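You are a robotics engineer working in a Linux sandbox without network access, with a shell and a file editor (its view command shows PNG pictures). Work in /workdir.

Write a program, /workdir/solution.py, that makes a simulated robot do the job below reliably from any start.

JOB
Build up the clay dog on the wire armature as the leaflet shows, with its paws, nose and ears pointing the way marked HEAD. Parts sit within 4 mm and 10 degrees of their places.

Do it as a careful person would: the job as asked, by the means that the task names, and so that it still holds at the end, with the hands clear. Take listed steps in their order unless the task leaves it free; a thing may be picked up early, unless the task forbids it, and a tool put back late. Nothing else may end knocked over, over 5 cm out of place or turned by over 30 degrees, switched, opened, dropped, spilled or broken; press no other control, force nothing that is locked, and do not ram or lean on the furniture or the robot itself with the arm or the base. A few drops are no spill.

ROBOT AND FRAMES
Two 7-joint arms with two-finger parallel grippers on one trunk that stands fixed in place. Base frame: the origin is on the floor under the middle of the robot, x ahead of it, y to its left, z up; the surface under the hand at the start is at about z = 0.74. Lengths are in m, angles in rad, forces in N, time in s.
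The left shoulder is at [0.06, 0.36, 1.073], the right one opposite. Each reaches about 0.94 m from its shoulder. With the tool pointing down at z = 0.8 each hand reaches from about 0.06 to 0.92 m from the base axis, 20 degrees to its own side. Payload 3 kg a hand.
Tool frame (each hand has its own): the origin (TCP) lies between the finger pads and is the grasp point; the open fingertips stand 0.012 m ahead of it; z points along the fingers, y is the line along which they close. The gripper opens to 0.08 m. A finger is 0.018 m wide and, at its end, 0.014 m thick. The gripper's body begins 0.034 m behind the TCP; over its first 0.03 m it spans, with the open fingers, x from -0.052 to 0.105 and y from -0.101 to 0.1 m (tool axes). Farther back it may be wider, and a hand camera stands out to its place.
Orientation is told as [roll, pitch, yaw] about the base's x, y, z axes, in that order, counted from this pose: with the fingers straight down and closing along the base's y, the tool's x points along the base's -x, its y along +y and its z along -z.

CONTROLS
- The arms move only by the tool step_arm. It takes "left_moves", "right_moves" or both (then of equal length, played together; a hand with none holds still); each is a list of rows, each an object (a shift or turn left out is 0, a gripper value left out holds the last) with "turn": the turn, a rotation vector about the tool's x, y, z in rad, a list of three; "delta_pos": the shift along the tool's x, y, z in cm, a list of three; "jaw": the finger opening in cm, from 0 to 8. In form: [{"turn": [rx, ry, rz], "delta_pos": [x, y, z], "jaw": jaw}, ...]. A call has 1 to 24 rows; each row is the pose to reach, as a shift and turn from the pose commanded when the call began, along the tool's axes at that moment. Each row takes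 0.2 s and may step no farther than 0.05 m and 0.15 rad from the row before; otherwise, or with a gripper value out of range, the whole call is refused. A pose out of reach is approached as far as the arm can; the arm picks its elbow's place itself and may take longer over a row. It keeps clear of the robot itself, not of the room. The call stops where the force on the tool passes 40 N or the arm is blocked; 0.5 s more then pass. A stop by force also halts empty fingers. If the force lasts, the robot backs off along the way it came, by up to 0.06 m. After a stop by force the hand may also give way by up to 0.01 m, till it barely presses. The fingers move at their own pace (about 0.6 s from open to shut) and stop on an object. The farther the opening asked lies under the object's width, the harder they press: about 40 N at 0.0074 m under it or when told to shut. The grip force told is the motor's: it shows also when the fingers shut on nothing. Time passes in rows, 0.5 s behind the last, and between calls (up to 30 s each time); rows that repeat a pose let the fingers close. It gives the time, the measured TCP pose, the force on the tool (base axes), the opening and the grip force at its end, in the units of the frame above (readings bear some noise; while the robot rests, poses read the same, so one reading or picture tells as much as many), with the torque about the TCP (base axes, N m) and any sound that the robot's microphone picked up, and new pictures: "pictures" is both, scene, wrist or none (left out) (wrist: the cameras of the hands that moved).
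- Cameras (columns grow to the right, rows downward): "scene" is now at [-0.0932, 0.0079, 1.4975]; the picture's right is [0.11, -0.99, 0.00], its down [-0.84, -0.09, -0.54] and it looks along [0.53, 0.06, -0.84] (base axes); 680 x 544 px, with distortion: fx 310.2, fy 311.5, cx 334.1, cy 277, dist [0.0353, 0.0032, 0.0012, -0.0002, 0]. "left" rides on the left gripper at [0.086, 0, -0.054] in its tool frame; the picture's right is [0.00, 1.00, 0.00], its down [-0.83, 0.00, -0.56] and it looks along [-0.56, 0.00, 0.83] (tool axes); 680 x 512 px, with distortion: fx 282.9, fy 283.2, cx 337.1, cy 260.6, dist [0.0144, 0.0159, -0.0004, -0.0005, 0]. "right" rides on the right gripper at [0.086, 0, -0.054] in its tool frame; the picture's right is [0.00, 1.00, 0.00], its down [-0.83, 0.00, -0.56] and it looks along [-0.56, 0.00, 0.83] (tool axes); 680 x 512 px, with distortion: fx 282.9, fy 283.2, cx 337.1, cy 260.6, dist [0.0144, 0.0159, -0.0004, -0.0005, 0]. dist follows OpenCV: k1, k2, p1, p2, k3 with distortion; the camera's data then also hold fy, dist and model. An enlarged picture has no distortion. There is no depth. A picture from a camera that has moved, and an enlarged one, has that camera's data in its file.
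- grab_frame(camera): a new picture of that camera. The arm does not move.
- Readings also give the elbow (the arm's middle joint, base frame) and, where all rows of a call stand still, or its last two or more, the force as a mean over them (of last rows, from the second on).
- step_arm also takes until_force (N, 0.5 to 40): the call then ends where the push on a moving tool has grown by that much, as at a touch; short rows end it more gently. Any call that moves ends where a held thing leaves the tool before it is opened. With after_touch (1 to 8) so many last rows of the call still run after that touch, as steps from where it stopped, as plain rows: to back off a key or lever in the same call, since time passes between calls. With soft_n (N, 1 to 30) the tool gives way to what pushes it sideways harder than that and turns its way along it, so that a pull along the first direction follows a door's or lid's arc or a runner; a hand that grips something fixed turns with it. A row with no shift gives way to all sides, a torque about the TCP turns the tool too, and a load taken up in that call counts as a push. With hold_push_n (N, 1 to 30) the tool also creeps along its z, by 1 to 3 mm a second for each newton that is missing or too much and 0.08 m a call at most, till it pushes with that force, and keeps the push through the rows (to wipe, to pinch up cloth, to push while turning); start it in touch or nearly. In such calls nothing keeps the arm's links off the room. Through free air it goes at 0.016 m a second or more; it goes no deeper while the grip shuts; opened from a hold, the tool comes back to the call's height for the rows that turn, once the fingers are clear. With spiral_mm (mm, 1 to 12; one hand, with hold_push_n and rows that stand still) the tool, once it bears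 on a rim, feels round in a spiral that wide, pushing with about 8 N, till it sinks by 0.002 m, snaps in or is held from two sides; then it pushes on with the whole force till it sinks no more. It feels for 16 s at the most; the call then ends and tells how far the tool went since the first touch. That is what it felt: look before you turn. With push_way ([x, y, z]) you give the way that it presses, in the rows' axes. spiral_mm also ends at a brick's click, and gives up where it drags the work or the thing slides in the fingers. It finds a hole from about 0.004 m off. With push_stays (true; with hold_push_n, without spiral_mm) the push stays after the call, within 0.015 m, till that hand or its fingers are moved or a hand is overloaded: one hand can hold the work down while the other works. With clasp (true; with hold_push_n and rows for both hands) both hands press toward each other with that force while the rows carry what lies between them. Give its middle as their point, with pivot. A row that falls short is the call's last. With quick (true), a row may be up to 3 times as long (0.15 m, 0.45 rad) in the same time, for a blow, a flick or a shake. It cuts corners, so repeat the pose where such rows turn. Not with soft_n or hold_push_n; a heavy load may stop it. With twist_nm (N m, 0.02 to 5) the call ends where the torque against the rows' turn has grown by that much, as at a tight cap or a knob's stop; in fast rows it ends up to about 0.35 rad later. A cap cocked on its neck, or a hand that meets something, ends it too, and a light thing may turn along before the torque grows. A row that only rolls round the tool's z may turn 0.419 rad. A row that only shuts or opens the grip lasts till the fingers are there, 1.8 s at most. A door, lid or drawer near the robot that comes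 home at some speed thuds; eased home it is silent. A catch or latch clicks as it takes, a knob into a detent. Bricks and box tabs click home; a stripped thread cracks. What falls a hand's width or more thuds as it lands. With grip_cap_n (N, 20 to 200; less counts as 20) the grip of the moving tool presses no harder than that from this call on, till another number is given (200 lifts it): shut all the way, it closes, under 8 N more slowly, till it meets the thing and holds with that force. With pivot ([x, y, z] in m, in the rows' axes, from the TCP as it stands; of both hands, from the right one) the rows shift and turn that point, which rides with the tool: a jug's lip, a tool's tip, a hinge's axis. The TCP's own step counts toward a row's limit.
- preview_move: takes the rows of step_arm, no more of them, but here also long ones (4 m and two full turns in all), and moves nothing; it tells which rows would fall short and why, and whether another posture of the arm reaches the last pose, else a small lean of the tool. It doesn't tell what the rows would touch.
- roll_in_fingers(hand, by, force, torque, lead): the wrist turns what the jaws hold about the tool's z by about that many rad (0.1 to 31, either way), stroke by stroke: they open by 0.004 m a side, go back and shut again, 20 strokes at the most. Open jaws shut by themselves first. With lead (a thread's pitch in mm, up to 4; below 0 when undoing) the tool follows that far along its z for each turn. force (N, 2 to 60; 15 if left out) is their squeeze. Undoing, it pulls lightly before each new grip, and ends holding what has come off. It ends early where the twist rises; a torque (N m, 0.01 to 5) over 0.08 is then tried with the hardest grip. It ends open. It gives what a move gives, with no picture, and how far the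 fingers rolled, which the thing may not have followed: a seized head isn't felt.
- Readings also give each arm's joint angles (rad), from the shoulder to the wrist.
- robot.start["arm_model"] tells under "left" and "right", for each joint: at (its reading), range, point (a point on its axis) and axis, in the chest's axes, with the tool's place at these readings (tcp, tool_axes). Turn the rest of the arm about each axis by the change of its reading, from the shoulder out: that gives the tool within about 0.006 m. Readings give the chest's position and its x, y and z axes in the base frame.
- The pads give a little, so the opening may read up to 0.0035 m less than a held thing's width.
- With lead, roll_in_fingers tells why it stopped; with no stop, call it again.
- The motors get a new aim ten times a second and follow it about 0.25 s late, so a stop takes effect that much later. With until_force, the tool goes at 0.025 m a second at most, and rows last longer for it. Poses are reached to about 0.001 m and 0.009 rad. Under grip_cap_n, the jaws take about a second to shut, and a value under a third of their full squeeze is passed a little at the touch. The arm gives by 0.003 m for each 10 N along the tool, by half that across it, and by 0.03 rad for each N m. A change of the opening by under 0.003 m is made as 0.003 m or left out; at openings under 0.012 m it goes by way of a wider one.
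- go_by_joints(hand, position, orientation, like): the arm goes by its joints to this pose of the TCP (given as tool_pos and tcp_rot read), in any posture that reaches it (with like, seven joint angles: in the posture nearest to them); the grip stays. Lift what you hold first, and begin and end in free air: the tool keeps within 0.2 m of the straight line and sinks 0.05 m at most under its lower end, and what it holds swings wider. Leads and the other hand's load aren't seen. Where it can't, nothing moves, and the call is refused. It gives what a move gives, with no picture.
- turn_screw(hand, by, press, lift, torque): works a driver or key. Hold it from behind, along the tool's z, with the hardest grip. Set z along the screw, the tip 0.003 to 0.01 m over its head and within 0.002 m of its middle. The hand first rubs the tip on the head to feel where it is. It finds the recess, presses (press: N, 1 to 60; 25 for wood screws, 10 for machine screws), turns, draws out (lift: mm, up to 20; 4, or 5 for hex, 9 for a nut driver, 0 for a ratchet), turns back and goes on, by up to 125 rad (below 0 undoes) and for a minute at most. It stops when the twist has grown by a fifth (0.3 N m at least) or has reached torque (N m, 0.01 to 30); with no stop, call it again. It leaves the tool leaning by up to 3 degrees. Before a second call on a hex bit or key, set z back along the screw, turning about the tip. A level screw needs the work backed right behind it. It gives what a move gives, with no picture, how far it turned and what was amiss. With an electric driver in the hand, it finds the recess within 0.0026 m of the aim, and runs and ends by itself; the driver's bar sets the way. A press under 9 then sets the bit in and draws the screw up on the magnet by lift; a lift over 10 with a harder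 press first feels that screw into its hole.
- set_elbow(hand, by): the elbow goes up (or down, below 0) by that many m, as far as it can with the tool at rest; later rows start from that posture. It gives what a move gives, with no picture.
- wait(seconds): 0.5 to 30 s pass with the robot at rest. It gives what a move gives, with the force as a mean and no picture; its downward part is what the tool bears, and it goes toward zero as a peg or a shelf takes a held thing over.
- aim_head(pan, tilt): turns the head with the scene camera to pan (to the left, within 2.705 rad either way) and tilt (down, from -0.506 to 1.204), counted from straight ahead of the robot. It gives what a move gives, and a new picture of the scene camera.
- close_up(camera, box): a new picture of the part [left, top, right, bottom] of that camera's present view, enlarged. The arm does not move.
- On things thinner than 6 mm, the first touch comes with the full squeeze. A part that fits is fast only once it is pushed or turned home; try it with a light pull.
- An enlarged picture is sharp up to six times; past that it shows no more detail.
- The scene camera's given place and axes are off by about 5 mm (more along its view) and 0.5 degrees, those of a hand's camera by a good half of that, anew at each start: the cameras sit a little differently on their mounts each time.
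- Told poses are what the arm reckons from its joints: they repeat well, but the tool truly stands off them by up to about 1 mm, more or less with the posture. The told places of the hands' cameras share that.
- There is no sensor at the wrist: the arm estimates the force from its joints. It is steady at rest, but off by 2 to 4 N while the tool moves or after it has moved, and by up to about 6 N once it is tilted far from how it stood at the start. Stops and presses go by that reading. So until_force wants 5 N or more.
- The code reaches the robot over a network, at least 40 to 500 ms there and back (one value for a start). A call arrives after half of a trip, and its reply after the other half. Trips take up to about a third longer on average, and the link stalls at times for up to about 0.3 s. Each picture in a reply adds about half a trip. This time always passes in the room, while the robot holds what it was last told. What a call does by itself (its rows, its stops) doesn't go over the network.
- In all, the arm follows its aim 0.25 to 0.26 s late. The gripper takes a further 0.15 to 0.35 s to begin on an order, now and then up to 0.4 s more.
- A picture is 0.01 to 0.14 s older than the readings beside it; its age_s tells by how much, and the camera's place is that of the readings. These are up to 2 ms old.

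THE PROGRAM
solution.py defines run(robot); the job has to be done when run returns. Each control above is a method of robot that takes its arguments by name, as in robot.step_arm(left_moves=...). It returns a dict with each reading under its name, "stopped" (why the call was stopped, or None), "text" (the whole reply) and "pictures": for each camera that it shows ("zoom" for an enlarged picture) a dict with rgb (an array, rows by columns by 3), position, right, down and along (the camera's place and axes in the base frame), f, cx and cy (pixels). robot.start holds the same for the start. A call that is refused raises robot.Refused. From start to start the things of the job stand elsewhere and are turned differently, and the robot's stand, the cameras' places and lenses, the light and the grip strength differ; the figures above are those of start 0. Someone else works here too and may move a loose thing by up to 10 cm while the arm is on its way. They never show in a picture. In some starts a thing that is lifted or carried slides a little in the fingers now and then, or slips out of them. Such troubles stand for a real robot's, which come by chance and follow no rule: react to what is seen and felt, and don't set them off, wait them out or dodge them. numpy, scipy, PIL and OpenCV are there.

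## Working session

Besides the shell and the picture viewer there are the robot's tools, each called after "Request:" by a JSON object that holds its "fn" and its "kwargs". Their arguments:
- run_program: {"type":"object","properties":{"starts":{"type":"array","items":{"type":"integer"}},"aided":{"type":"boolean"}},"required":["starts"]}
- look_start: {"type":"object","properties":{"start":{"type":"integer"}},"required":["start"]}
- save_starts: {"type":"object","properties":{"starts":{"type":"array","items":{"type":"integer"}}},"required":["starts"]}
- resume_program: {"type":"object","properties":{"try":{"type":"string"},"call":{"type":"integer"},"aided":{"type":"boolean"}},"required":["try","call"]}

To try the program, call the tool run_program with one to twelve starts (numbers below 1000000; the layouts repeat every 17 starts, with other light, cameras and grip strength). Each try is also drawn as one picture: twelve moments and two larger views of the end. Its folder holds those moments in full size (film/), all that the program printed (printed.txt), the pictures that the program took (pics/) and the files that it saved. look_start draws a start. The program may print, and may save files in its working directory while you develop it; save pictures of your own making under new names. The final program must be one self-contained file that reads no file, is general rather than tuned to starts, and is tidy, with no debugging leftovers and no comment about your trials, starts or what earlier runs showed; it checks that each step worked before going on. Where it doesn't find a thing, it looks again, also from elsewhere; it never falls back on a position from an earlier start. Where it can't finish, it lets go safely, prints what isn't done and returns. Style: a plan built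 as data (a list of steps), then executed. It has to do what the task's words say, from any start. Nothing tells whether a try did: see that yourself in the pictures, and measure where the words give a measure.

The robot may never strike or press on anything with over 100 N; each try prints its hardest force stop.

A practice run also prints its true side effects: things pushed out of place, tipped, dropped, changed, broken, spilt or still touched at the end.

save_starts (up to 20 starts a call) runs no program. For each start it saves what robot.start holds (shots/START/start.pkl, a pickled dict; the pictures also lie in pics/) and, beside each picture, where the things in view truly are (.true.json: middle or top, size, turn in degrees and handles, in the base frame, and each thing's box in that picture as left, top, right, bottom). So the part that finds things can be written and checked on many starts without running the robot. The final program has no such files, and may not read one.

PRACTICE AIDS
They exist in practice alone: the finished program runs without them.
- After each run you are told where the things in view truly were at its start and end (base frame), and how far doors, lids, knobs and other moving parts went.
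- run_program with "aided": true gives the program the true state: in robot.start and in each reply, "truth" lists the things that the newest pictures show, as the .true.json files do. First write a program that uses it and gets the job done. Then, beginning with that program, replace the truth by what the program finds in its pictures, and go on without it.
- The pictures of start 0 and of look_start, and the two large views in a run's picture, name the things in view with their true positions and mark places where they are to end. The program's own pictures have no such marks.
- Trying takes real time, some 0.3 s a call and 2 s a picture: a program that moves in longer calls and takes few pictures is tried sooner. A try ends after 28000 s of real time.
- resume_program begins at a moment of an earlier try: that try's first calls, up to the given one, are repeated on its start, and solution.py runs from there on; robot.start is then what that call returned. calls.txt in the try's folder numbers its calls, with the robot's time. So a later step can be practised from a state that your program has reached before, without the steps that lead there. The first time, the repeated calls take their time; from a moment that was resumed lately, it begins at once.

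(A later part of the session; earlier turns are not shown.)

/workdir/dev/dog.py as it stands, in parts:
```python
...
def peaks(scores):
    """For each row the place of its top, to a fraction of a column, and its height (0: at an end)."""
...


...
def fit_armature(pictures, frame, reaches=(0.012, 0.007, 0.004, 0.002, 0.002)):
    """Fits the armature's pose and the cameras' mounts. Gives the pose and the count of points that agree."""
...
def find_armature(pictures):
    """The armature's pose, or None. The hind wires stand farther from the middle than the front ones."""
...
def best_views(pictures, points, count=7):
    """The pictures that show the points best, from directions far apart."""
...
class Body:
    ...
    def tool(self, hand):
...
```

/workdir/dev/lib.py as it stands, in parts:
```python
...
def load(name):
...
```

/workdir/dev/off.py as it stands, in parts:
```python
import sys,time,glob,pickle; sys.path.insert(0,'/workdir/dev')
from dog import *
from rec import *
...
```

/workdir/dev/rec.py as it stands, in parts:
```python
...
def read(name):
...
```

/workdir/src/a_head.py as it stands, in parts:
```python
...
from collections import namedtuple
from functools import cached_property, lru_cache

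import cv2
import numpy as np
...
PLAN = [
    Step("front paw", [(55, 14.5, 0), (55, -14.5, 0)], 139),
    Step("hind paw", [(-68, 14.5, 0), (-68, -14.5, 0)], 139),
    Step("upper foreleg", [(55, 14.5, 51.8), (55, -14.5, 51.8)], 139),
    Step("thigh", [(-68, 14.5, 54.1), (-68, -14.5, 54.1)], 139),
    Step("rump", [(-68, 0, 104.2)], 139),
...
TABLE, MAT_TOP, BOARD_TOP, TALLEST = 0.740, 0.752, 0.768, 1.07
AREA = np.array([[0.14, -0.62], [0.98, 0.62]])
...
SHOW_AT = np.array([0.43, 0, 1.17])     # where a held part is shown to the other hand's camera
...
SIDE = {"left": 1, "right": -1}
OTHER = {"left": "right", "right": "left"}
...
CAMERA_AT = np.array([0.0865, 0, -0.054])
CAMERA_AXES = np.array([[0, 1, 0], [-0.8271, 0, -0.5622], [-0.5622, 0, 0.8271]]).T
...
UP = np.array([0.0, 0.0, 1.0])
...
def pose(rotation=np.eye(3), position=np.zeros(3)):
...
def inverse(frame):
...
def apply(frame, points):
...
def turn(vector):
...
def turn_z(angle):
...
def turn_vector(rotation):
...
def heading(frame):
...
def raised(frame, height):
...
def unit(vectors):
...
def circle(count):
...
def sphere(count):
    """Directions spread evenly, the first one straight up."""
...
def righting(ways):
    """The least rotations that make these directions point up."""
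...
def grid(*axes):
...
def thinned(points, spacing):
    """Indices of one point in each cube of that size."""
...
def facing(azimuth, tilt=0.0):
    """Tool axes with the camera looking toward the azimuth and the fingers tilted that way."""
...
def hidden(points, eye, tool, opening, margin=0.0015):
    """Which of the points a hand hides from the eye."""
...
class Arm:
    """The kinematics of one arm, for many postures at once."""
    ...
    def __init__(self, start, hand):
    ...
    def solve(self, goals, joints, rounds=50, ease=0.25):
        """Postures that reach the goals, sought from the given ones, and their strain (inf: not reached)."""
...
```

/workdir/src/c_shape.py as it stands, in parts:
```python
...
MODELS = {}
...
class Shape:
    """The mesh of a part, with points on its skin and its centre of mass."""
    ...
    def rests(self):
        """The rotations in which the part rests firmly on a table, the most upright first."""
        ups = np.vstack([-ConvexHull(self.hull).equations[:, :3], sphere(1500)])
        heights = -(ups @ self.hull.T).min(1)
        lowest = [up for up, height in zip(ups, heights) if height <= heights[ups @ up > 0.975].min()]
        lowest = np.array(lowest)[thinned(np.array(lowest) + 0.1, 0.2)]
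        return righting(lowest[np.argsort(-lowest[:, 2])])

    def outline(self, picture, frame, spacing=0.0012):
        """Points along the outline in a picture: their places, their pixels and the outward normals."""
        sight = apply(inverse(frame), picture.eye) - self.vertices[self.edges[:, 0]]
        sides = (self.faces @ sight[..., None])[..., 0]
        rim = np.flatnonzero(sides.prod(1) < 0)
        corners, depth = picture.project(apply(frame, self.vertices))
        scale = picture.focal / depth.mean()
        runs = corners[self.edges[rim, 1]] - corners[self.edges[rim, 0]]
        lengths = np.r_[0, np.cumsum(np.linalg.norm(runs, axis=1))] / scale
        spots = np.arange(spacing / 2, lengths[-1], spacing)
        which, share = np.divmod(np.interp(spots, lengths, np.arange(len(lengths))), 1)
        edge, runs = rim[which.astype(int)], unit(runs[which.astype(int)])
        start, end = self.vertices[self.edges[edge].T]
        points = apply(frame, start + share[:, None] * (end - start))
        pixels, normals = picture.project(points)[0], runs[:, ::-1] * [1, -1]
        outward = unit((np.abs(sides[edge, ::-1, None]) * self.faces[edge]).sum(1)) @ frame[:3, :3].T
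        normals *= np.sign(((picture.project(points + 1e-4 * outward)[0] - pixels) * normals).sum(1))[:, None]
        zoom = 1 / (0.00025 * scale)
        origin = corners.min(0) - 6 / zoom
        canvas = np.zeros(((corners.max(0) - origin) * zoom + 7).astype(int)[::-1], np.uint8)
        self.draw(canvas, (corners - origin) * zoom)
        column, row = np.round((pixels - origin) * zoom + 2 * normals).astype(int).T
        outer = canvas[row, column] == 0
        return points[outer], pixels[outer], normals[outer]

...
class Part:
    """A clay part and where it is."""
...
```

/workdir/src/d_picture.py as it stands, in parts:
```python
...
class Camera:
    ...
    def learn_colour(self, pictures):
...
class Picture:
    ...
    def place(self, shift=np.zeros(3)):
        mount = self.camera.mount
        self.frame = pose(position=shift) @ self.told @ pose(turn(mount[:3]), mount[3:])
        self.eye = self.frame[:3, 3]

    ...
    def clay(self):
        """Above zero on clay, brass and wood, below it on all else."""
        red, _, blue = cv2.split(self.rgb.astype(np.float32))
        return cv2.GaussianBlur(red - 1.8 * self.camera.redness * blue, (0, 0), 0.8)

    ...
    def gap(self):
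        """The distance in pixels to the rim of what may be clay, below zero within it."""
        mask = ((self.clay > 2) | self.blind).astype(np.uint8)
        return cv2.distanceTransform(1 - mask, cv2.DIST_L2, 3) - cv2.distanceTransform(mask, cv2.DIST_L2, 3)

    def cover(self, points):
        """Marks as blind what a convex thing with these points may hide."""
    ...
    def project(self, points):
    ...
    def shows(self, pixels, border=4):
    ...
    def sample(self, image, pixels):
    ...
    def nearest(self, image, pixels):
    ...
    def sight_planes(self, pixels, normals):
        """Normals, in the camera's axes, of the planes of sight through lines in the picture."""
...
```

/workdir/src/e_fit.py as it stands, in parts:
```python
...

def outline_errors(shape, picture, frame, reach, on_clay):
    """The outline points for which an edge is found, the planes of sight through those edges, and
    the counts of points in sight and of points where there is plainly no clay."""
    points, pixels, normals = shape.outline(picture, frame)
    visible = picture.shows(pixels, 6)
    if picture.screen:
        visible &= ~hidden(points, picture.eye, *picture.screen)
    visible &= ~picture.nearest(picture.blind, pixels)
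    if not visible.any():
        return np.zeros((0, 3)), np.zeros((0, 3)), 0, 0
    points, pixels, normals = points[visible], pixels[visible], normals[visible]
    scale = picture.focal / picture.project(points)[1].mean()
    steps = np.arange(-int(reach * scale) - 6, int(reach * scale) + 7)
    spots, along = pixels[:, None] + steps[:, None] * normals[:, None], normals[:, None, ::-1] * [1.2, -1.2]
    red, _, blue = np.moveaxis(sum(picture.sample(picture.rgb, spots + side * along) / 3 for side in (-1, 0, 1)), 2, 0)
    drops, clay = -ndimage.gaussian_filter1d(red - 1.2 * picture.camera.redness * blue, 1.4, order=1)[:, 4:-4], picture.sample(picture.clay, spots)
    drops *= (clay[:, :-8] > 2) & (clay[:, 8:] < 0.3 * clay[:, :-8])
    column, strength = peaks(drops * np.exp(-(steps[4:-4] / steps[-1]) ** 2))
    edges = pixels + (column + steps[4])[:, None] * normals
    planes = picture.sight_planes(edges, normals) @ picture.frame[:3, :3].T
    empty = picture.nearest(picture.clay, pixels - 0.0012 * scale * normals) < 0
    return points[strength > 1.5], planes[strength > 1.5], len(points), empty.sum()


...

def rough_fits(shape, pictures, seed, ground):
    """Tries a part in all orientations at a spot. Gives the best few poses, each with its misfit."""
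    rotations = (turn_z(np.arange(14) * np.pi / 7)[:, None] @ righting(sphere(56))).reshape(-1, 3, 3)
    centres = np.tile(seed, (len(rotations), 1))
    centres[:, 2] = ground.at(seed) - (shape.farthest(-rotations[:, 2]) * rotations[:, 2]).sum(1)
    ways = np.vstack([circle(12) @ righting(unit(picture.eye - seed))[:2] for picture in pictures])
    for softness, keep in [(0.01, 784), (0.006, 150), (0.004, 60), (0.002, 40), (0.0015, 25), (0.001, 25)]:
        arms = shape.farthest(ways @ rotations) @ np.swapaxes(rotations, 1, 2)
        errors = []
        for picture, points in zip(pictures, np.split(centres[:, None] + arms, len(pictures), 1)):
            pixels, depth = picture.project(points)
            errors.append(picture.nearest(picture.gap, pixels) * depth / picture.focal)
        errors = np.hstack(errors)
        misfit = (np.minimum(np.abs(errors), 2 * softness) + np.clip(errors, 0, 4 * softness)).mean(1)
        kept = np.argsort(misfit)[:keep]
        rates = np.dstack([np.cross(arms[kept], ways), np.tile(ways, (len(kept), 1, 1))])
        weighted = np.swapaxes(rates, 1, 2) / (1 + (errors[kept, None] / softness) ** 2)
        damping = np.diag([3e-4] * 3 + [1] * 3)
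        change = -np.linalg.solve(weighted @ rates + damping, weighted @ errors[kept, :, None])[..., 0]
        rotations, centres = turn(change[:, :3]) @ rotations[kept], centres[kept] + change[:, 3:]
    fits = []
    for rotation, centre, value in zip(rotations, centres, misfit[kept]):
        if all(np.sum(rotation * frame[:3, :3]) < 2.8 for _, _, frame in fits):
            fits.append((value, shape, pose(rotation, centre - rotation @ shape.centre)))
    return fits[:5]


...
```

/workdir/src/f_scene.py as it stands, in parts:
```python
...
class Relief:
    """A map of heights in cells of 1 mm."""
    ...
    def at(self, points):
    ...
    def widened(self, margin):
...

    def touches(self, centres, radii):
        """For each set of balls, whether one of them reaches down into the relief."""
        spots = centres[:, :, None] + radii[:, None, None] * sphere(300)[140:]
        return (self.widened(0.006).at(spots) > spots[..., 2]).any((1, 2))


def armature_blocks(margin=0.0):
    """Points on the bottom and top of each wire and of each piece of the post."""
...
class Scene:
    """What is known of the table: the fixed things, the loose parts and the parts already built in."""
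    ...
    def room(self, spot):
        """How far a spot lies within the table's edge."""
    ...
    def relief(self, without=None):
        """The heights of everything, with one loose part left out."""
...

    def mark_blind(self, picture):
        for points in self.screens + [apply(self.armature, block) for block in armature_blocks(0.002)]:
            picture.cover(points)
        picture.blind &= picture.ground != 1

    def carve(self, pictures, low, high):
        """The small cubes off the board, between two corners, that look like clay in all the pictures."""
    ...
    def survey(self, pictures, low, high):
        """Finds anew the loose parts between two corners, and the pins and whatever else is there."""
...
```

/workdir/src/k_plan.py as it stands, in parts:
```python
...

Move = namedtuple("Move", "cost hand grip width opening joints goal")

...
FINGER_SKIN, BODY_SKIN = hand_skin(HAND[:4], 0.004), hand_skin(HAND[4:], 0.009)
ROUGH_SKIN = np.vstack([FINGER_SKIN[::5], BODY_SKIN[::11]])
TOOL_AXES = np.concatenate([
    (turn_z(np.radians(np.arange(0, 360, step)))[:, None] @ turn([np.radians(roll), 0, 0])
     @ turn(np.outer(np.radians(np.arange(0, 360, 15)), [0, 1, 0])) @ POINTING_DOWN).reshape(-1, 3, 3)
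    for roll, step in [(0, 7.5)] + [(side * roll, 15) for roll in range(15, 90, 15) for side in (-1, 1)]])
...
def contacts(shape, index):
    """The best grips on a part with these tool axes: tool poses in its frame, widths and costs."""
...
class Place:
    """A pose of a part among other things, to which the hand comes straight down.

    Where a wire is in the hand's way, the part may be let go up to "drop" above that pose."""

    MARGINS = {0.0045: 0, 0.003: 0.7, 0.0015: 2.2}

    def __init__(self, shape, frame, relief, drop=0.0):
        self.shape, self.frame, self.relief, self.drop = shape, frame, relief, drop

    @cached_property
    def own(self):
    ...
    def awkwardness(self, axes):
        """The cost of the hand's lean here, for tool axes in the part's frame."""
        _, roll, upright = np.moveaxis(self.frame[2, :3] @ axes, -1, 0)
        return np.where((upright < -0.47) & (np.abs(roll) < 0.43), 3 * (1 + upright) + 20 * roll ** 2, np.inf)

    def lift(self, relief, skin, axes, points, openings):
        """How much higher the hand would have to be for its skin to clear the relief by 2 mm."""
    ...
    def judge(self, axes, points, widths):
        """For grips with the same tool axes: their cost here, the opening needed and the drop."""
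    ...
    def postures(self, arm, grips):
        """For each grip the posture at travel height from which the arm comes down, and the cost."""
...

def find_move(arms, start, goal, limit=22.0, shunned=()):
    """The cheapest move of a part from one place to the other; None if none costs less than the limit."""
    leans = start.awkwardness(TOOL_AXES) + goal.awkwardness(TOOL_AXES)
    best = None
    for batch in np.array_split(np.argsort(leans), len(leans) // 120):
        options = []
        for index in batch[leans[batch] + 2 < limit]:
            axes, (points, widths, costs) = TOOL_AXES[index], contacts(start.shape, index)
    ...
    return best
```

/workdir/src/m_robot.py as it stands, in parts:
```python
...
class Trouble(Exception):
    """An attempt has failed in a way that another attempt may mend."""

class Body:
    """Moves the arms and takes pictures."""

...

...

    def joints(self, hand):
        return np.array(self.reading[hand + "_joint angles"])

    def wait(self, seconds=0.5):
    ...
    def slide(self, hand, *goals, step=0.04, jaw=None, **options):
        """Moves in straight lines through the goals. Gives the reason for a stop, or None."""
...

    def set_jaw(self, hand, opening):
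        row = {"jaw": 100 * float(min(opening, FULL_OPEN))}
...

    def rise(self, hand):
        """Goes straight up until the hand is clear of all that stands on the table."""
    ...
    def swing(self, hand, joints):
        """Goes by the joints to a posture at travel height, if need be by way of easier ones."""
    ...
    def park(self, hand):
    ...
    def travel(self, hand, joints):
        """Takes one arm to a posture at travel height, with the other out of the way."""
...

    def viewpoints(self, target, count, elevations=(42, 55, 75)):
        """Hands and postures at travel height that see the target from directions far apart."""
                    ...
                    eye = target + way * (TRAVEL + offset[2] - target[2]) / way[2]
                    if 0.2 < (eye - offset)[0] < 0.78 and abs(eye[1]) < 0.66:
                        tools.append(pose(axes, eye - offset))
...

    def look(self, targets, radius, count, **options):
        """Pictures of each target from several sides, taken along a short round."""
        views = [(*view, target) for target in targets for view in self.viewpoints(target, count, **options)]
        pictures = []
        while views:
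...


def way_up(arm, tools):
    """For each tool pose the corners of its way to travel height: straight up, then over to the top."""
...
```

```bash
cd /workdir && export OMP_NUM_THREADS=1 OPENBLAS_NUM_THREADS=1 && python3 - <<'E'
import re
def sub(f,a,b):
    s=open(f).read(); assert s.count(a)==1,(f,a,s.count(a)); open(f,'w').write(s.replace(a,b))
# pictures: smaller caches
sub('src/d_picture.py',"return cv2.GaussianBlur(red - 1.8 * self.camera.redness * blue, (0, 0), 0.8)","return cv2.GaussianBlur(red - 1.8 * self.camera.redness * blue, (0, 0), 0.8).round().astype(np.int16)")
sub('src/d_picture.py',"""        return cv2.distanceTransform(1 - mask, cv2.DIST_L2, 3) - cv2.distanceTransform(mask, cv2.DIST_L2, 3)
""","""        outside, inside = (cv2.distanceTransform(side, cv2.DIST_L2, 3) for side in (1 - mask, mask))
        return (outside - inside).clip(-1000, 1000).astype(np.float16)
""")
# outline fitting
s=open('src/e_fit.py').read()
a=s.index('def outline_errors'); b=s.index('def rough_fits')
s=s[:a]+'''def in_sight(picture, points, pixels):
    visible = picture.shows(pixels, 6) & ~picture.nearest(picture.blind, pixels)
    return visible & ~hidden(points, picture.eye, *picture.screen) if picture.screen else visible


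def is_there(part, picture):
    """Whether nearly all that should be in sight of a part looks like clay."""
    points = apply(part.frame, part.shape.skin - 0.002 * part.shape.normals)
    pixels = picture.project(points)[0]
    clay = picture.nearest(picture.clay, pixels[in_sight(picture, points, pixels)])
    return (clay < 0).sum() < 0.15 * len(clay) + 20


def outline_edges(shape, picture, frame, reach, on_clay):
    """The outline points for which an edge is found, the planes of sight through those edges, and
    the counts of points in sight and of points where there is plainly no clay.

    An edge is where the clay's colour ends or, with on_clay, any step in colour."""
    points, pixels, normals = shape.outline(picture, frame)
    visible = in_sight(picture, points, pixels)
    if not visible.any():
        return np.zeros((0, 3)), np.zeros((0, 3)), 0, 0
    points, pixels, normals = points[visible], pixels[visible], normals[visible]
    scale = picture.focal / picture.project(points)[1].mean()
    steps = np.arange(-int(reach * scale) - 6, int(reach * scale) + 7)
    spots, along = pixels[:, None] + steps[:, None] * normals[:, None], normals[:, None, ::-1] * [1.2, -1.2]
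    colours = sum(picture.sample(picture.rgb, spots + side * along) / 3 for side in (-1, 0, 1))
    slopes = ndimage.gaussian_filter1d(colours, 1.4, axis=1, order=1)[:, 4:-4]
    clay = picture.sample(picture.clay, spots)
    drops = slopes @ [-1, 0, 1.2 * picture.camera.redness] * (clay[:, 8:] < 0.3 * clay[:, :-8])
    if on_clay:
        drops = np.maximum(drops, 0.4 * np.linalg.norm(slopes, axis=2))
    column, strength = peaks(drops * (clay[:, :-8] > 2) * np.exp(-(steps[4:-4] / steps[-1]) ** 2))
    edges = pixels + (column + steps[4])[:, None] * normals
    planes = picture.sight_planes(edges, normals) @ picture.frame[:3, :3].T
    empty = picture.nearest(picture.clay, pixels - 0.0012 * scale * normals) < 0
    return points[strength > 1.5], planes[strength > 1.5], len(points), empty.sum()


def fit_part(shape, pictures, frame, reaches=(0.005, 0.003, 0.002, 0.001, 0.001),
             spread=(0.3, 0.3, 0.3, 0.01, 0.01, 0.01), on_clay=False):
    """Fits a part's outline to the pictures. The frame is given in the pictures' holder.

    The state holds the part's turn and shift, a shift of all pictures and one of each picture."""
    spread = np.r_[spread, [0.0007] * 3, [0.0004] * 3 * len(pictures)]
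    state, centred = np.zeros(len(spread)), frame @ pose(position=shape.centre)
    back = pose(position=-shape.centre)
    for reach in reaches:
        hessian, gradient, agreeing, count = np.diag(spread ** -2.0), state / spread ** 2, 0, 0
        for index, picture in enumerate(pictures):
            own = slice(9 + 3 * index, 12 + 3 * index)
            holder = pose(position=-state[6:9] - state[own]) @ picture.holder
            middle = holder @ centred @ pose(turn(state[:3]), state[3:6])
            points, planes, seen, empty = outline_edges(shape, picture, middle @ back, reach, on_clay)
            errors, local = ((points - picture.eye) * planes).sum(1), planes @ middle[:3, :3]
            rates = np.zeros((len(errors), len(state)))
            rates[:, :9] = np.c_[np.cross(apply(inverse(middle), points), local), local, -planes]
            rates[:, own] = -planes
            weighted = rates.T / (1 + (3 * errors / reach) ** 2) / 0.0005 ** 2
            hessian, gradient = hessian + weighted @ rates, gradient + weighted @ errors
            agreeing, count = agreeing + np.exp(-(errors / 0.0006) ** 2).sum() - empty, count + seen
        state -= np.linalg.solve(hessian, gradient)
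    return Part(shape, centred @ pose(turn(state[:3]), state[3:6]) @ back, agreeing / max(count, 20))


def best_fit(shape, pictures, frames, **options):
    return max((fit_part(shape, pictures, frame, **options) for frame in frames), key=lambda part: part.match)


def spun(shape, frame):
    """A pose turned to all sides about the part's own axis, for some parts look much alike from two sides."""
    about = pose(position=shape.centre)
    return frame @ about @ pose(turn_z(np.arange(8) * np.pi / 4)) @ inverse(about)


'''+s[b:]
open('src/e_fit.py','w').write(s)

sub('src/f_scene.py','''        for points in self.screens + [apply(self.armature, block) for block in armature_blocks(0.002)]:
            picture.cover(points)
''','''        """Marks in a picture what the fixed things and the dog may hide."""
        blocks = [apply(self.armature, block) for block in armature_blocks(0.002)]
        for points in self.screens + blocks + [part.skin for part in self.built]:
            picture.cover(points)
''')
sub('src/f_scene.py','''    def mark_blind(self''','''    def free_spots(self, part, count=4):
        """Level spots within easy reach where a part could be set down, the roomiest first."""
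        heights = self.relief(part).widened(0.003).heights[::5, ::5]
        cells = np.dstack([AREA[0] + 0.005 * grid(*map(np.arange, heights.shape)), heights])
        level = ndimage.distance_transform_edt(ndimage.morphological_gradient(heights, 3) < 0.001) * 0.005
        clear = ndimage.distance_transform_edt(heights < MAT_TOP + 0.012) * 0.005
        aside = (np.abs(cells[..., :2] - [0.46, 0]) - [0.1, 0.3]).clip(0).sum(2)
        merit = np.minimum(clear, 0.13) - 0.3 * aside - 0.02 * (heights > TABLE + 0.005)
        usable = (level > part.shape.radius + 0.01) & (heights < MAT_TOP + 0.001) & (aside < 0.25)
        spots = []
        for spot in cells[usable][np.argsort(-merit[usable])]:
            if self.room(spot) > 0.08 and all(np.linalg.norm(spot - other) > 0.12 for other in spots):
                spots.append(spot)
                if len(spots) == count:
                    break
        return spots

    def mark_blind(self''')
sub('src/f_scene.py','''    def touches(self''','''    def hides(self, target, eye):
        """Whether something stands between the eye and the surroundings of the target."""
        ray = target + np.outer(np.arange(0.045, 0.4, 0.004), unit(eye - target))
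        return (self.at(ray) > ray[:, 2]).sum() > 2

    def touches(self''')
sub('src/c_shape.py','''    def outline(self''','''    def resting(self, rotation, spot):
        """The pose with that rotation in which the part lies on the spot."""
        return pose(rotation, spot - (self.hull @ rotation[2]).min() * UP - rotation @ self.centre)

    def outline(self''')

s=open('src/k_plan.py').read()
s=s.replace('Move = namedtuple("Move", "cost hand grip width opening joints goal")','Move = namedtuple("Move", "cost grip width opening start goal hand joints", defaults=[None, None])')
a=s.index('def find_move')
s=s[:a]+'''def find_move(arms, start, goal, limit):
    """The cheapest move of a part from one place to the other; None if none costs less than the limit.

    If no arms are given, only the hand itself is looked at."""
    leans = start.awkwardness(TOOL_AXES) + goal.awkwardness(TOOL_AXES)
    best = None
    for batch in np.array_split(np.argsort(leans), len(leans) // 120):
        moves = []
        for index in batch[leans[batch] + 2 < limit]:
            axes, (points, widths, costs) = TOOL_AXES[index], contacts(start.shape, index)
            costs = costs + leans[index]
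            least = costs.copy()
            for place in (goal, start):
                drops = place.lift(place.relief.widened(0.0015), ROUGH_SKIN, axes, points, widths)
                least += np.where(drops <= place.drop, 250 * drops, np.inf)
            kept = np.argsort(least)[:min(20, (least + 1 < limit).sum())]
            if len(kept):
                points, widths = points[kept], widths[kept]
                here, openings, _ = start.judge(axes, points, widths)
                costs = costs[kept] + here + goal.judge(axes, points, widths)[0]
                pick = costs.argmin()
                if costs[pick] + 0.5 < limit:
                    moves.append(Move(costs[pick], pose(axes, points[pick]), widths[pick], openings[pick], start, goal))
        if moves and arms:
            grips, loose, moves = np.array([move.grip for move in moves]), moves, []
            for hand, arm in arms.items():
                joints, strain = start.postures(arm, grips)
                strain += goal.postures(arm, grips)[1]
                moves += [move._replace(cost=move.cost + extra, hand=hand, joints=posture)
                          for move, extra, posture in zip(loose, strain, joints)]
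        for move in moves:
            if move.cost < limit:
                limit, best = move.cost, move
    return best


def cheapest_move(arms, starts, goals, limit):
    best = None
    for start, goal in product(starts, goals):
        best = find_move(arms, start, goal, best.cost if best else limit) or best
    return best


def find_staging(arms, start, goals, spots, limit):
    """A move that sets a part down on a free spot, so that a move to one of the goals can follow.

    Without goals any way of lying will do. If no single move helps, one is taken that leaves the part
    more upright."""
    shape, bare = start.shape, Relief(np.full_like(start.relief.heights, TABLE))
    ways = []
    for rest in shape.rests:
        trial = Place(shape, shape.resting(rest, np.r_[AREA.mean(0), TABLE]), bare)
        first = find_move({}, start, trial, limit)
        onward = first and cheapest_move({}, [trial], goals, limit)
        if onward:
            ways.append((first.cost + onward.cost, rest, True))
        elif first and (not goals or rest[2, 2] > start.frame[2, 2] + 0.5):
            ways.append((first.cost + 2 * limit, rest, False))
    for _, rest, leads_on in sorted(ways, key=lambda way: way[0])[:3]:
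        for index, spot in enumerate(spots):
            for angle in heading(start.frame @ pose(rest.T)) + (np.array([0, 2, 1, 3]) + index / 2) * np.pi / 2:
                stage = Place(shape, shape.resting(turn_z(angle) @ rest, spot), start.relief)
                move = find_move(arms, start, stage, limit)
                if move and (not leads_on or cheapest_move(arms, [stage], goals, limit)):
                    return move
    return None
'''
s=s.replace('''    Where a wire is in the hand's way, the part may be let go up to "drop" above that pose."""''','''    Where a wire is in the hand's way, the part may be let go up to "drop" above that pose. Tool poses
    like the shunned ones, with which a try has failed, are avoided."""''')
s=s.replace('''    def __init__(self, shape, frame, relief, drop=0.0):
        self.shape, self.frame, self.relief, self.drop = shape, frame, relief, drop
''','''    def __init__(self, shape, frame, relief, drop=0.0, shunned=()):
        self.shape, self.frame, self.relief, self.drop = shape, frame, relief, drop
        self.shunned = [tool[:3, :3] for tool in shunned
                        if np.linalg.norm(tool[:3, 3] - apply(frame, shape.centre)) < shape.radius + 0.02]
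''')
s=s.replace('''        _, roll, upright = np.moveaxis(self.frame[2, :3] @ axes, -1, 0)
        return np.where((upright < -0.47) & (np.abs(roll) < 0.43), 3 * (1 + upright) + 20 * roll ** 2, np.inf)
''','''        axes = self.frame[:3, :3] @ axes
        _, roll, upright = axes[:, 2].T
        cost = 3 * (1 + upright) + 20 * roll ** 2
        for other in self.shunned:
            cost += 4 * ((axes * other).sum((1, 2)) > 2.85)
        return np.where((upright < -0.47) & (np.abs(roll) < 0.43), cost, np.inf)

    def covered(self):
        """Whether something lies on the part."""
        skin = apply(self.frame, self.shape.skin)
        return (self.relief.at(skin) > np.maximum(skin[:, 2] + 0.004, MAT_TOP + 0.01)).mean() > 0.05
''')
open('src/k_plan.py','w').write(s)
sub('src/a_head.py',"from functools import cached_property, lru_cache\n","from functools import cached_property, lru_cache\nfrom itertools import product\n")
E
python3 dev/build.py; cd dev; python3 v6.py; python3 - <<'E'
from off import *
for n in MODELS:
    s=Shape(n); print(n,[(int(np.degrees(np.arccos(r[2,2]))),int(np.degrees(np.arctan2(r[2,1],r[2,0])))) for r in s.rests])
E
```

```text
1354 lines; longest 122
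102 17 0.8 7.9
  worst ok [2.24 2.34] ['ear as ear 1.2mm 16deg m0.78 tilt0'] extra [('ear', array([0.38, 0.35, 0.75]), np.float64(0.85))] strays 58
105 17 0.8 8.1
  worst ok [1.41 3.33] [] extra [('ear', array([0.38, 0.22, 0.75]), np.float64(0.82))] strays 343
107 17 0.8 8.2
  worst ok [1.35 2.57] [] extra [('ear', array([0.46, 0.18, 0.75]), np.float64(0.87))] strays 107
110 17 0.8 9.0
  worst ok [2.16 3.4 ] [] extra [('ear', array([0.28, 0.21, 0.75]), np.float64(0.91))] strays 340
112 17 0.8 8.6
  worst ok [1.84 3.64] [] extra [('ear', array([0.5 , 0.38, 0.76]), np.float64(0.88))] strays 155
113 17 0.8 11.0
  worst ok [2.43 2.73] ['thigh as thigh 0.0mm 1deg m0.54 tilt86', 'ear as ear 1.1mm 8deg m0.93 tilt0'] extra [('ear', array([0.78, 0.37, 0.75]), np.float64(0.88))] strays 1776
116 17 0.8 8.3
  worst ok [2.05 4.27] [] extra [('ear', array([0.4 , 0.42, 0.76]), np.float64(0.92))] strays 60
front paw [(0, 0), (90, -89), (90, 75), (91, 89), (91, -59), (98, -120), (100, 149), (100, -179), (100, -133), (179, 90)]
hind paw [(0, 0), (86, 60), (88, -74), (90, 89), (99, -150), (100, -179), (179, 90)]
upper foreleg [(0, 0), (82, -59), (84, 71), (85, 119), (87, -119), (179, 90)]
thigh [(0, 0), (79, -105), (81, 104), (83, 0), (83, -14), (83, 79), (84, -70), (179, 90)]
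rump [(0, 0), (67, 0), (91, -74), (93, 75), (94, -104), (94, -179), (95, 104), (158, -179)]
breast [(0, 0), (91, 104), (94, 0), (95, -94), (100, 89), (145, 0)]
ribcage [(0, 0), (65, 75), (68, -75), (84, 0), (85, 179), (96, -90), (99, 90)]
back strip [(0, -137), (89, 90), (174, -84)]
tail [(0, 0), (77, -15), (87, -59), (89, 66), (93, -74), (96, -88), (98, 104), (99, -119), (102, -150), (102, 179)]
neck [(0, 0), (83, 150), (86, -138), (91, 123), (95, 78), (97, -75), (105, 0)]
head [(0, -40), (59, -105), (61, 106), (96, -103), (98, 104), (117, 111), (125, 0), (148, -137), (149, 139), (159, 179)]
ear [(0, 0), (85, 0), (89, -29), (92, -44), (93, 134), (94, -59), (95, 45), (97, 60), (105, -119), (111, -165)]
```

```bash
cd /workdir && export OMP_NUM_THREADS=1 OPENBLAS_NUM_THREADS=1 && python3 - <<'E'
def sub(f,a,b):
    s=open(f).read(); assert s.count(a)==1,(f,a,s.count(a)); open(f,'w').write(s.replace(a,b))
s=open('src/c_shape.py').read()
a=s.index('        """The rotations in which the part rests'); b=s.index('    def resting')
s=s[:a]+'''        """The rotations in which the part rests on a table, each with the tilt that makes it fall."""
        ups = np.vstack([-ConvexHull(self.hull).equations[:, :3], sphere(1500)])
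        heights = -(ups @ self.hull.T).min(1)
        lower = [(ups[heights < height - 1e-5] @ up).max(initial=0) for up, height in zip(ups, heights)]
        firmness = np.arccos(np.minimum(lower, 1)) / 2
        firm = np.flatnonzero(firmness > 0.11)
        return [(righting(ups[index]), firmness[index]) for index in firm[thinned(ups[firm] + 0.1, 0.2)]]

'''+s[b:]
open('src/c_shape.py','w').write(s)
sub('src/k_plan.py','for rest in shape.rests:','for rest, firmness in shape.rests:')
sub('src/k_plan.py','first.cost + onward.cost, rest','first.cost + onward.cost + 0.6 / firmness, rest')
sub('src/k_plan.py','first.cost + 2 * limit, rest','first.cost + 2 * limit + 0.6 / firmness, rest')

s=open('src/m_robot.py').read()
s=s.replace('''class Body:''','''class Unfinished(Exception):
    """The job cannot be carried on."""


class Body:''')
s=s.replace('def viewpoints(self, target, count, elevations=(42, 55, 75)):','def viewpoints(self, target, count, relief, elevations=(42, 55, 75)):')
s=s.replace('''if 0.2 < (eye - offset)[0] < 0.78 and abs(eye[1]) < 0.66:''','''within = 0.2 < (eye - offset)[0] < 0.78 and abs(eye[1]) < 0.66
                    if within and not (relief and relief.hides(target, eye)):''')
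s=s.replace('''    def look(self, targets, radius, count, **options):
        """Pictures of each target from several sides, taken along a short round."""
        views = [(*view, target) for target in targets for view in self.viewpoints(target, count, **options)]
''','''    def look(self, targets, radius, count, relief=None, **options):
        """Pictures of each target from several sides, taken along a short round."""
        views = [(*view, target) for target in targets
                 for view in self.viewpoints(target, count, relief, **options)]
''')
s=s.replace('''    def set_jaw(self''','''    def reach(self, hand, *goals, **options):
        """Slides through the goals, and makes sure that the last one is reached."""
        stopped = self.slide(hand, *goals, **options)
        miss = inverse(goals[-1]) @ self.tool(hand)
        if stopped or np.linalg.norm(miss[:3, 3]) > 0.003 or np.linalg.norm(turn_vector(miss[:3, :3])) > 0.03:
            raise Trouble(f"the {hand} hand did not get there: {stopped or 'out of reach'}")

    def come_down(self, hand, joints, tool, height, **options):
        """Goes by way of a posture at travel height to that height over a pose."""
        self.travel(hand, joints)
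        clear, goal = way_up(self.arms[hand], tool[None])[0, 0], raised(tool, height)
        self.reach(hand, *([clear] if clear[2, 3] > goal[2, 3] else []), goal, **options)

    def set_jaw(self''')
open('src/m_robot.py','w').write(s)
open('src/p_build.py','w').write('''

# -------------------------------------------------------------------------------------------- work

class Builder:
    """Carries out the steps of the plan."""

    ATTEMPTS = 7
    SEARCH = np.c_[np.vstack([[0, 0], 0.002 * circle(6)]), np.zeros(7)]

    def __init__(self, robot):
        self.body = Body(robot)
        self.shapes = {name: Shape(name) for name in MODELS}
        self.scene = None
        self.offsets = {hand: np.zeros(3) for hand in SIDE}
        self.shunned = []

    # Looking.

    def overview(self, **options):
        rows = [[np.array([x, y, MAT_TOP]) for y in (-0.4, -0.14, 0.14, 0.4)] for x in (0.34, 0.64, 0.88)]
        return self.body.look(rows[0] + rows[1], 0.24, 4, **options) + self.body.look(rows[2], 0.24, 1, **options)

    def map_table(self):
        for elevations in ((42, 55, 75), (48, 65, 85)):
            pictures = self.overview(elevations=elevations)
            for camera in self.body.cameras.values():
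                camera.learn_colour([picture for picture in pictures if picture.camera is camera] or pictures)
            armature = find_armature(pictures)
            if armature is not None:
                break
        else:
            raise Unfinished("the armature was not found")
        self.scene = Scene(pictures, armature, self.shapes)
        near = {hand: self.near_views(hand) for hand in SIDE}
        self.scene.armature = fit_armature(pictures + sum(near.values(), []), armature, (0.004, 0.002, 0.002))[0]
        for hand, views in near.items():
            self.offsets[hand] = sum(picture.shift for picture in views) / (len(views) + 1) * np.array([1, 1, 0])
        self.scene.survey(pictures, AREA[0] + 0.03, AREA[1] - 0.03)

    def near_views(self, hand):
        """Pictures of the armature from close by, which also show by how much this arm errs there."""
        body, relief = self.body, self.scene.relief()
        place = Place(None, raised(self.scene.armature, 0.06), relief)
        axes = facing(np.arange(6) * np.pi / 3 + np.pi / 6)
        views = pose(axes, axes @ (-0.24 * CAMERA_AXES[:, 2] - CAMERA_AT))
        pictures = []
        for view, joints, cost in zip(views, *place.postures(body.arms[hand], views)):
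            blocked = place.lift(relief.widened(0.015), BODY_SKIN, view[:3, :3], view[None, :3, 3], np.zeros(1))
            if cost < 2 and not blocked:
                with suppress(Trouble):
                    body.come_down(hand, joints, place.frame @ view, 0)
                    body.wait()
                    pictures.append(body.picture(hand, place.frame[:3, 3], 0.11))
        return pictures

    def look_around(self, spot, reach, views=5):
        pictures = self.body.look([spot], reach + 0.025, views, self.scene.relief())
        self.scene.survey(pictures, spot[:2] - reach, spot[:2] + reach)
        return pictures

    def find(self, name):
        """The loose parts of that name, seen from close by. If one is not where it was, the search widens."""
        def known():
            return [part for part in self.scene.loose if part.shape.name == name]
        expected = sum(len(step.seats) for step in PLAN if step.part == name)
        expected -= sum(part.shape.name == name for part in self.scene.built)
        for search in range(4):
            spots, found = [part.centre for part in known()], []
            for spot in spots:
                pictures = self.look_around(spot, 0.06)
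                for part in known():
                    if np.abs(part.centre - spot)[:2].max() < 0.06:
                        views = best_views(pictures, part.skin)
                        found.append(best_fit(part.shape, views, spun(part.shape, part.frame)))
                        self.scene.loose[self.scene.loose.index(part)] = found[-1]
            found = [part for part in known() if part in found]
            if len(found) >= expected or found and search >= 2:
                return found
            if search == 0 and spots:
                for spot in spots:
                    self.look_around(spot, 0.15, 6)
            if search < 3 and (search or len(known()) < expected):
                pictures = self.overview(elevations=np.array([42, 55, 75]) + 4 * search)
                self.scene.survey(pictures, AREA[0] + 0.03, AREA[1] - 0.03)
        raise Unfinished(f"the {name} was not found")

    def measure(self, hand, shape, grip):
        """Shows the held part to the other hand's camera from three sides. Gives the true grip."""
        body, other = self.body, OTHER[hand]
        shown = body.arms[hand].best(pose(facing(0), [SHOW_AT]))[0][0]
        axes = facing(SIDE[hand] * np.pi / 2, np.radians(60))
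        stand = pose(axes, [SHOW_AT - 0.02 * UP - axes @ (0.235 * CAMERA_AXES[:, 2] + CAMERA_AT)])
        postures = [np.r_[shown[:6], roll] for roll in (-2.9, -0.8, 1.3)]
        postures = postures if body.joints(hand)[6] < -0.8 else postures[::-1]
        body.travel(hand, postures[0])
        body.swing(other, body.arms[other].best(stand)[0][0])
        pictures, held = [], inverse(grip)
        for posture in postures:
            if pictures:
                body.swing(hand, posture)
            body.wait()
            tool = body.tool(hand)
            pictures.append(body.picture(other, apply(tool @ held, shape.centre), shape.radius + 0.015))
            pictures[-1].holder, pictures[-1].screen = tool, (tool, body.opening(hand))
        part = best_fit(shape, pictures, spun(shape, held))
        if part.match < 0.7:
            pivots = pose(turn(np.outer([0, -0.3, 0.3, -0.7, 0.7], [0, 1, 0]))) @ held
            slid = best_fit(shape, pictures, pivots, reaches=(0.012, 0.012, 0.008, 0.005, 0.003, 0.002, 0.001))
            part = max(part, slid, key=lambda fit: fit.match)
        note("measure", shape.name, hand, six(held, part.frame), round(part.match, 2))
        if part.match < 0.5:
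            raise Trouble(f"the {shape.name} is not seen in the fingers")
        return inverse(part.frame)

    def inspect(self, shape, frame):
        """Where a part is that has been let go at this pose on the armature; None if it is not there."""
        scene, centre = self.scene, apply(frame, shape.centre)
        pictures = self.body.look([centre], shape.radius + 0.02, 5, scene.relief())
        for picture in pictures:
            scene.mark_blind(picture, centre)
        turned = frame @ pose(turn_z(np.radians([0, -15, 15, -35, 35])))
        part = best_fit(shape, pictures, turned, reaches=(0.003, 0.002, 0.0015, 0.001, 0.001),
                        spread=(0.02, 0.02, 0.2, 0.0015, 0.0015, 0.0015), on_clay=True)
        note("inspect", shape.name, six(frame, part.frame), round(part.match, 2))
        return part if part.match > 0.35 and all(is_there(part, picture) for picture in pictures) else None

    # Choosing.

    def seats(self, step):
        """The seats of a step. Those on another part's pegs follow that part."""
        base = self.scene.armature
        if step.on:
            carrier = next(part for part in self.scene.built if part.shape.name == step.on)
            meant = np.array(next(other for other in PLAN if other.part == step.on).seats[0]) / 1000
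            base = carrier.frame @ pose(position=-meant)
        angle = np.clip(heading(inverse(self.scene.armature) @ base), -0.05, 0.05)
        return [pose(turn_z(angle) @ self.scene.armature[:3, :3], apply(base, np.array(seat) / 1000))
                for seat in step.seats]

    def choose(self, parts, seats, entry):
        """The next move: to a seat if a good grip allows it, else to the table to make room for one."""
        scene, arms = self.scene, self.body.arms
        starts = [Place(part.shape, part.frame, scene.relief(part), 0, self.shunned) for part in parts]
        starts = [start for start in starts if not start.covered()]
        for limit, drop in ((9, 0.02), (14, 0.02), (24, 0.06)):
            goals = [Place(parts[0].shape, seat, scene.relief(), min(drop, entry / 3), self.shunned) for seat in seats]
            move = cheapest_move(arms, starts, goals, limit)
            for start in starts:
                move = move or find_staging(arms, start, goals, scene.free_spots(start), limit)
            if move:
                return move
        distances = [min(cKDTree(part.skin).query(other.skin[::10])[0].min() for part in parts)
                     for other in scene.loose]
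        for distance, other in sorted(zip(distances, scene.loose), key=lambda pair: pair[0]):
            if distance < 0.07 and other not in parts:
                start = Place(other.shape, other.frame, scene.relief(other), 0, self.shunned)
                move = not start.covered() and find_staging(arms, start, [], scene.free_spots(start), 16)
                if move:
                    return move
        raise Trouble(f"no grip was found on the {parts[0].shape.name}")

    # Handling.

    def aim(self, hand, tool):
        return pose(position=-self.offsets[hand]) @ tool

    @contextmanager
    def trying(self, tool):
        """Remembers a tool pose as one to avoid if trouble arises with it."""
        try:
            yield tool
        except Trouble:
            self.shunned.append(tool)
            raise

    def grasp(self, move):
        body, hand, shape = self.body, move.hand, move.start.shape
        part = Part(shape, move.start.frame)
        with self.trying(self.aim(hand, part.frame @ move.grip)) as tool:
            body.come_down(hand, move.joints, tool, 0.1, jaw=move.opening)
            picture = body.picture(hand, part.centre, shape.radius + 0.02, fingers=True)
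            self.scene.mark_blind(picture)
            if not is_there(part, picture):
                raise Trouble(f"the {shape.name} is no longer where it was")
            body.reach(hand, raised(tool, 0.015), until_force=8)
            body.reach(hand, tool, step=0.004, until_force=8)
            body.set_jaw(hand, 0)
            note("grasp", round(1e3 * move.width, 1), round(1e3 * body.opening(hand), 1), six(tool, body.tool(hand)))
            if abs(body.opening(hand) - move.width + 0.001) > 0.006:
                body.set_jaw(hand, move.opening)
                raise Trouble(f"the fingers missed the {shape.name}")

    def lower(self, hand, goal, grip, entry):
        """Lowers the held part to the goal, feeling for the wire or peg that enters at that height."""
        body = self.body
        cost, opening, drop = goal.judge(grip[:3, :3], grip[None, :3, 3], np.array([body.opening(hand) + 0.001]))[:, 0]
        joints, strain = goal.postures(body.arms[hand], grip[None])
        if cost + strain[0] == np.inf:
            raise Trouble(f"the {goal.shape.name} sits badly in the fingers")
        with self.trying(self.aim(hand, goal.frame @ grip)) as tool:
            body.come_down(hand, joints[0], tool, entry + 0.02)
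            for shift in self.SEARCH:
                line = pose(position=shift) @ tool
                body.reach(hand, raised(line, entry + 0.004), step=0.01)
                note(" hover", six(raised(line, entry + 0.004), body.tool(hand)))
                stopped = body.slide(hand, raised(line, max(entry - 0.009, drop - 0.001)), step=0.002, until_force=7)
                height = body.tool(hand)[2, 3] - tool[2, 3]
                note(" peck", round(1e3 * (entry - height), 1), stopped and stopped[:40], body.reading[hand + "_wrist_force"])
                if not body.holds(hand):
                    raise Trouble(f"the {goal.shape.name} slipped")
                if not entry or height < entry - 0.004:
                    break
                body.reach(hand, raised(body.tool(hand), 0.004), step=0.01)
            else:
                return False
            if entry - 0.009 > drop - 0.001:
                stopped = body.slide(hand, raised(line, drop - 0.001), step=0.005, until_force=10)
                note(" down", round(1e3 * drop), six(raised(line, drop - 0.001), body.tool(hand)), stopped and stopped[:40], body.reading[hand + "_wrist_force"])
        self.let_go(hand, opening)
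        return True

    def let_go(self, hand, opening):
        self.body.set_jaw(hand, opening)
        self.body.slide(hand, raised(self.body.tool(hand), 0.03), step=0.01)
        self.body.rise(hand)

    def put_back(self, move):
        """Sets a part that is still in the fingers down where it was taken."""
        body, hand = self.body, move.hand
        if body.holds(hand):
            tool = self.aim(hand, move.start.frame @ move.grip)
            with suppress(Trouble):
                body.come_down(hand, move.joints, tool, 0.06)
                body.slide(hand, tool, step=0.004, until_force=6)
        self.let_go(hand, move.opening + 0.004)

    def carry(self, move, entry):
        body, hand, shape = self.body, move.hand, move.start.shape
        self.grasp(move)
        try:
            body.slide(hand, raised(body.tool(hand), 0.03), step=0.015) or body.rise(hand)
            grip = move.grip
            for _ in range(3):
                if not body.holds(hand):
                    raise Trouble(f"the {shape.name} slipped")
                grip = self.measure(hand, shape, grip)
                if self.lower(hand, move.goal, grip, entry):
                    return
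            raise Trouble(f"the {shape.name} does not go on")
        except Trouble:
            self.put_back(move)
            raise

    def straighten(self, part):
        """Turns a part on its wire or peg until it points the right way. Gives where it is then."""
        scene = self.scene
        for _ in range(3):
            error = heading(inverse(scene.armature) @ part.frame)
            if abs(error) < np.radians(5):
                break
            start, goal = (Place(part.shape, part.frame @ pose(turn_z(angle)), scene.relief(), 0, self.shunned)
                           for angle in (0, -error))
            move = find_move(self.body.arms, start, goal, 20)
            if move is None:
                break
            with suppress(Trouble):
                self.grasp(move)
                self.body.slide(move.hand, self.aim(move.hand, goal.frame @ move.grip), until_force=10)
            self.let_go(move.hand, move.opening)
            part = self.inspect(part.shape, goal.frame) or part
        return part

    def build(self, step):
        scene, seats = self.scene, self.seats(step)
        entry = (step.peg_top - step.seats[0][2]) / 1000
        for _ in range(self.ATTEMPTS * len(seats)):
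            try:
                move = self.choose(self.find(step.part), seats, entry)
                shape, frame = move.goal.shape, move.goal.frame
                others = [seat for seat in seats if seat is not frame]
                seated = len(others) < len(seats)
                note("move", shape.name, "seat" if seated else "stage", move)
                self.carry(move, entry * seated)
                scene.loose = [part for part in scene.loose if part.frame is not move.start.frame]
                if not seated:
                    scene.loose.append(Part(shape, frame))
                    continue
                part = self.inspect(shape, frame)
                if part is None:
                    raise Trouble(f"the {shape.name} is not seen on its seat")
                scene.built.append(self.straighten(part))
                seats = others
                if not seats:
                    return
            except Trouble as trouble:
                print(f"Trying again, as {trouble}.")
        raise Unfinished(f"the {step.part} could not be put on")

    def withdraw(self):
        for hand in SIDE:
            with suppress(Trouble):
                self.body.rise(hand)
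        for hand in SIDE:
            with suppress(Trouble):
                self.body.park(hand)


def run(robot):
    builder, steps = Builder(robot), list(PLAN)
    try:
        builder.withdraw()
        builder.map_table()
        while steps:
            builder.build(steps[0])
            steps.pop(0)
        print("The dog is built.")
    except Unfinished as reason:
        print(f"Stopped, as {reason}. Not done: {', '.join(step.part for step in steps)}.")
    builder.withdraw()
''')
sub('src/a_head.py',"from functools import","from contextlib import contextmanager, suppress\nfrom functools import")
sub('src/m_robot.py','''    def joints(self''','''    def holds(self, hand):
        return self.opening(hand) > 0.004 and self.reading[hand + "_grip_force"] > 5

    def joints(self''')
sub('src/d_picture.py',"        self.eye = self.frame[:3, 3]","        self.eye, self.shift = self.frame[:3, 3], shift")
sub('src/f_scene.py','''    def mark_blind(self, picture):
        """Marks in a picture what the fixed things and the dog may hide."""
        blocks = [apply(self.armature, block) for block in armature_blocks(0.002)]
        for points in self.screens + blocks + [part.skin for part in self.built]:
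            picture.cover(points)
''','''    def mark_blind(self, picture, target=None):
        """Marks in a picture what the fixed things and the dog may hide, of all or of a target."""
        blocks = [apply(self.armature, block) for block in armature_blocks(0.002)]
        for points in self.screens + blocks + [part.skin for part in self.built]:
            if target is None or (points.mean(0) - target)[:2] @ unit((picture.eye - target)[:2]) > 0.008:
                picture.cover(points)
''')
sub('src/f_scene.py','''    def free_spots(self, part, count=4):
        """Level spots within easy reach where a part could be set down, the roomiest first."""
        heights = self.relief(part).widened''','''    def free_spots(self, place, count=4):
        """Level spots within easy reach where the part from a place could be set down, the roomiest first."""
        heights = place.relief.widened''')
sub('src/f_scene.py','(level > part.shape.radius','(level > place.shape.radius')
E
cat > src/z_dev.py <<'E'


def note(*args): pass
def six(a, b): return np.r_[np.degrees(turn_vector((inverse(a) @ b)[:3, :3])), (inverse(a) @ b)[:3, 3] * 1e3].round(1).tolist()
E
sed -i 's/^def six/def six1/; s/^from dog import \*/from dog import */' dev/off.py
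python3 dev/build.py; cd dev; python3 v6.py >/dev/null
cat > p1.py <<'E'
from off import *
def desc(m):
    out=''
    for pl in (m.start,m.goal):
        R=pl.frame[:3,:3]@m.grip[:3,:3]; c,o,d=pl.judge(m.grip[:3,:3],m.grip[None,:3,3],np.array([m.width]))[:,0]
        out+=' | (%.2f %.2f) up%3.0f tilt%+3.0f roll%+3.0f az%4.0f c%.1f drop%.0f'%(*pl.frame[:2,3],np.degrees(np.arccos(pl.frame[2,2].clip(-1,1))),np.degrees(np.arctan2(R[2,0],-R[2,2])),np.degrees(np.arcsin(R[2,1])),np.degrees(np.arctan2(-R[0,1],R[1,1])),c,d*1e3)
    return '%.1f %s w%.0f'%(m.cost,m.hand[0],m.width*1e3)+out
if __name__=='__main__':
  for n in sys.argv[1:]:
    S,st=pickle.load(open(f'/tmp/scene{n}.pkl','rb')); print(n)
    B=Builder.__new__(Builder); B.scene=S; B.shunned=[]; B.body=type('b',(),dict(arms={h:Arm(st,h) for h in SIDE}))
    for step in PLAN:
      seats=B.seats(step); entry=(step.peg_top-step.seats[0][2])/1e3
      for k in range(8):
        t=time.process_time()
        try: m=B.choose([p for p in S.loose if p.shape.name==step.part],seats,entry)
        except Trouble as e: print(' !!',e,time.process_time()-t); break
        o=[s for s in seats if s is not m.goal.frame]; seated=len(o)<len(seats); seats=o; t=time.process_time()-t
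        if not seated or m.cost>7 or t>12 or k>len(step.seats)-1: print(' %-13s %s %4.1fs'%(m.goal.shape.name,'seat ' if seated else 'STAGE',t),desc(m),flush=True)
        S.loose=[p for p in S.loose if p.frame is not m.start.frame]; (S.built if seated else S.loose).append(Part(m.goal.shape,m.goal.frame))
        if not seats: break
    print(' cpu',time.process_time())
E
(timeout 560 python3 p1.py 102 107 105 116 > /tmp/o1.txt 2>&1 & timeout 560 python3 p1.py 113 110 112 > /tmp/o2.txt 2>&1; wait); cat /tmp/o1.txt /tmp/o2.txt | cut -c1-190
```

```text
1703 lines; longest 161
Still running in the background as job /tmp/bash_jobs.1000/ee4aa56e494f (pid 4259).
```

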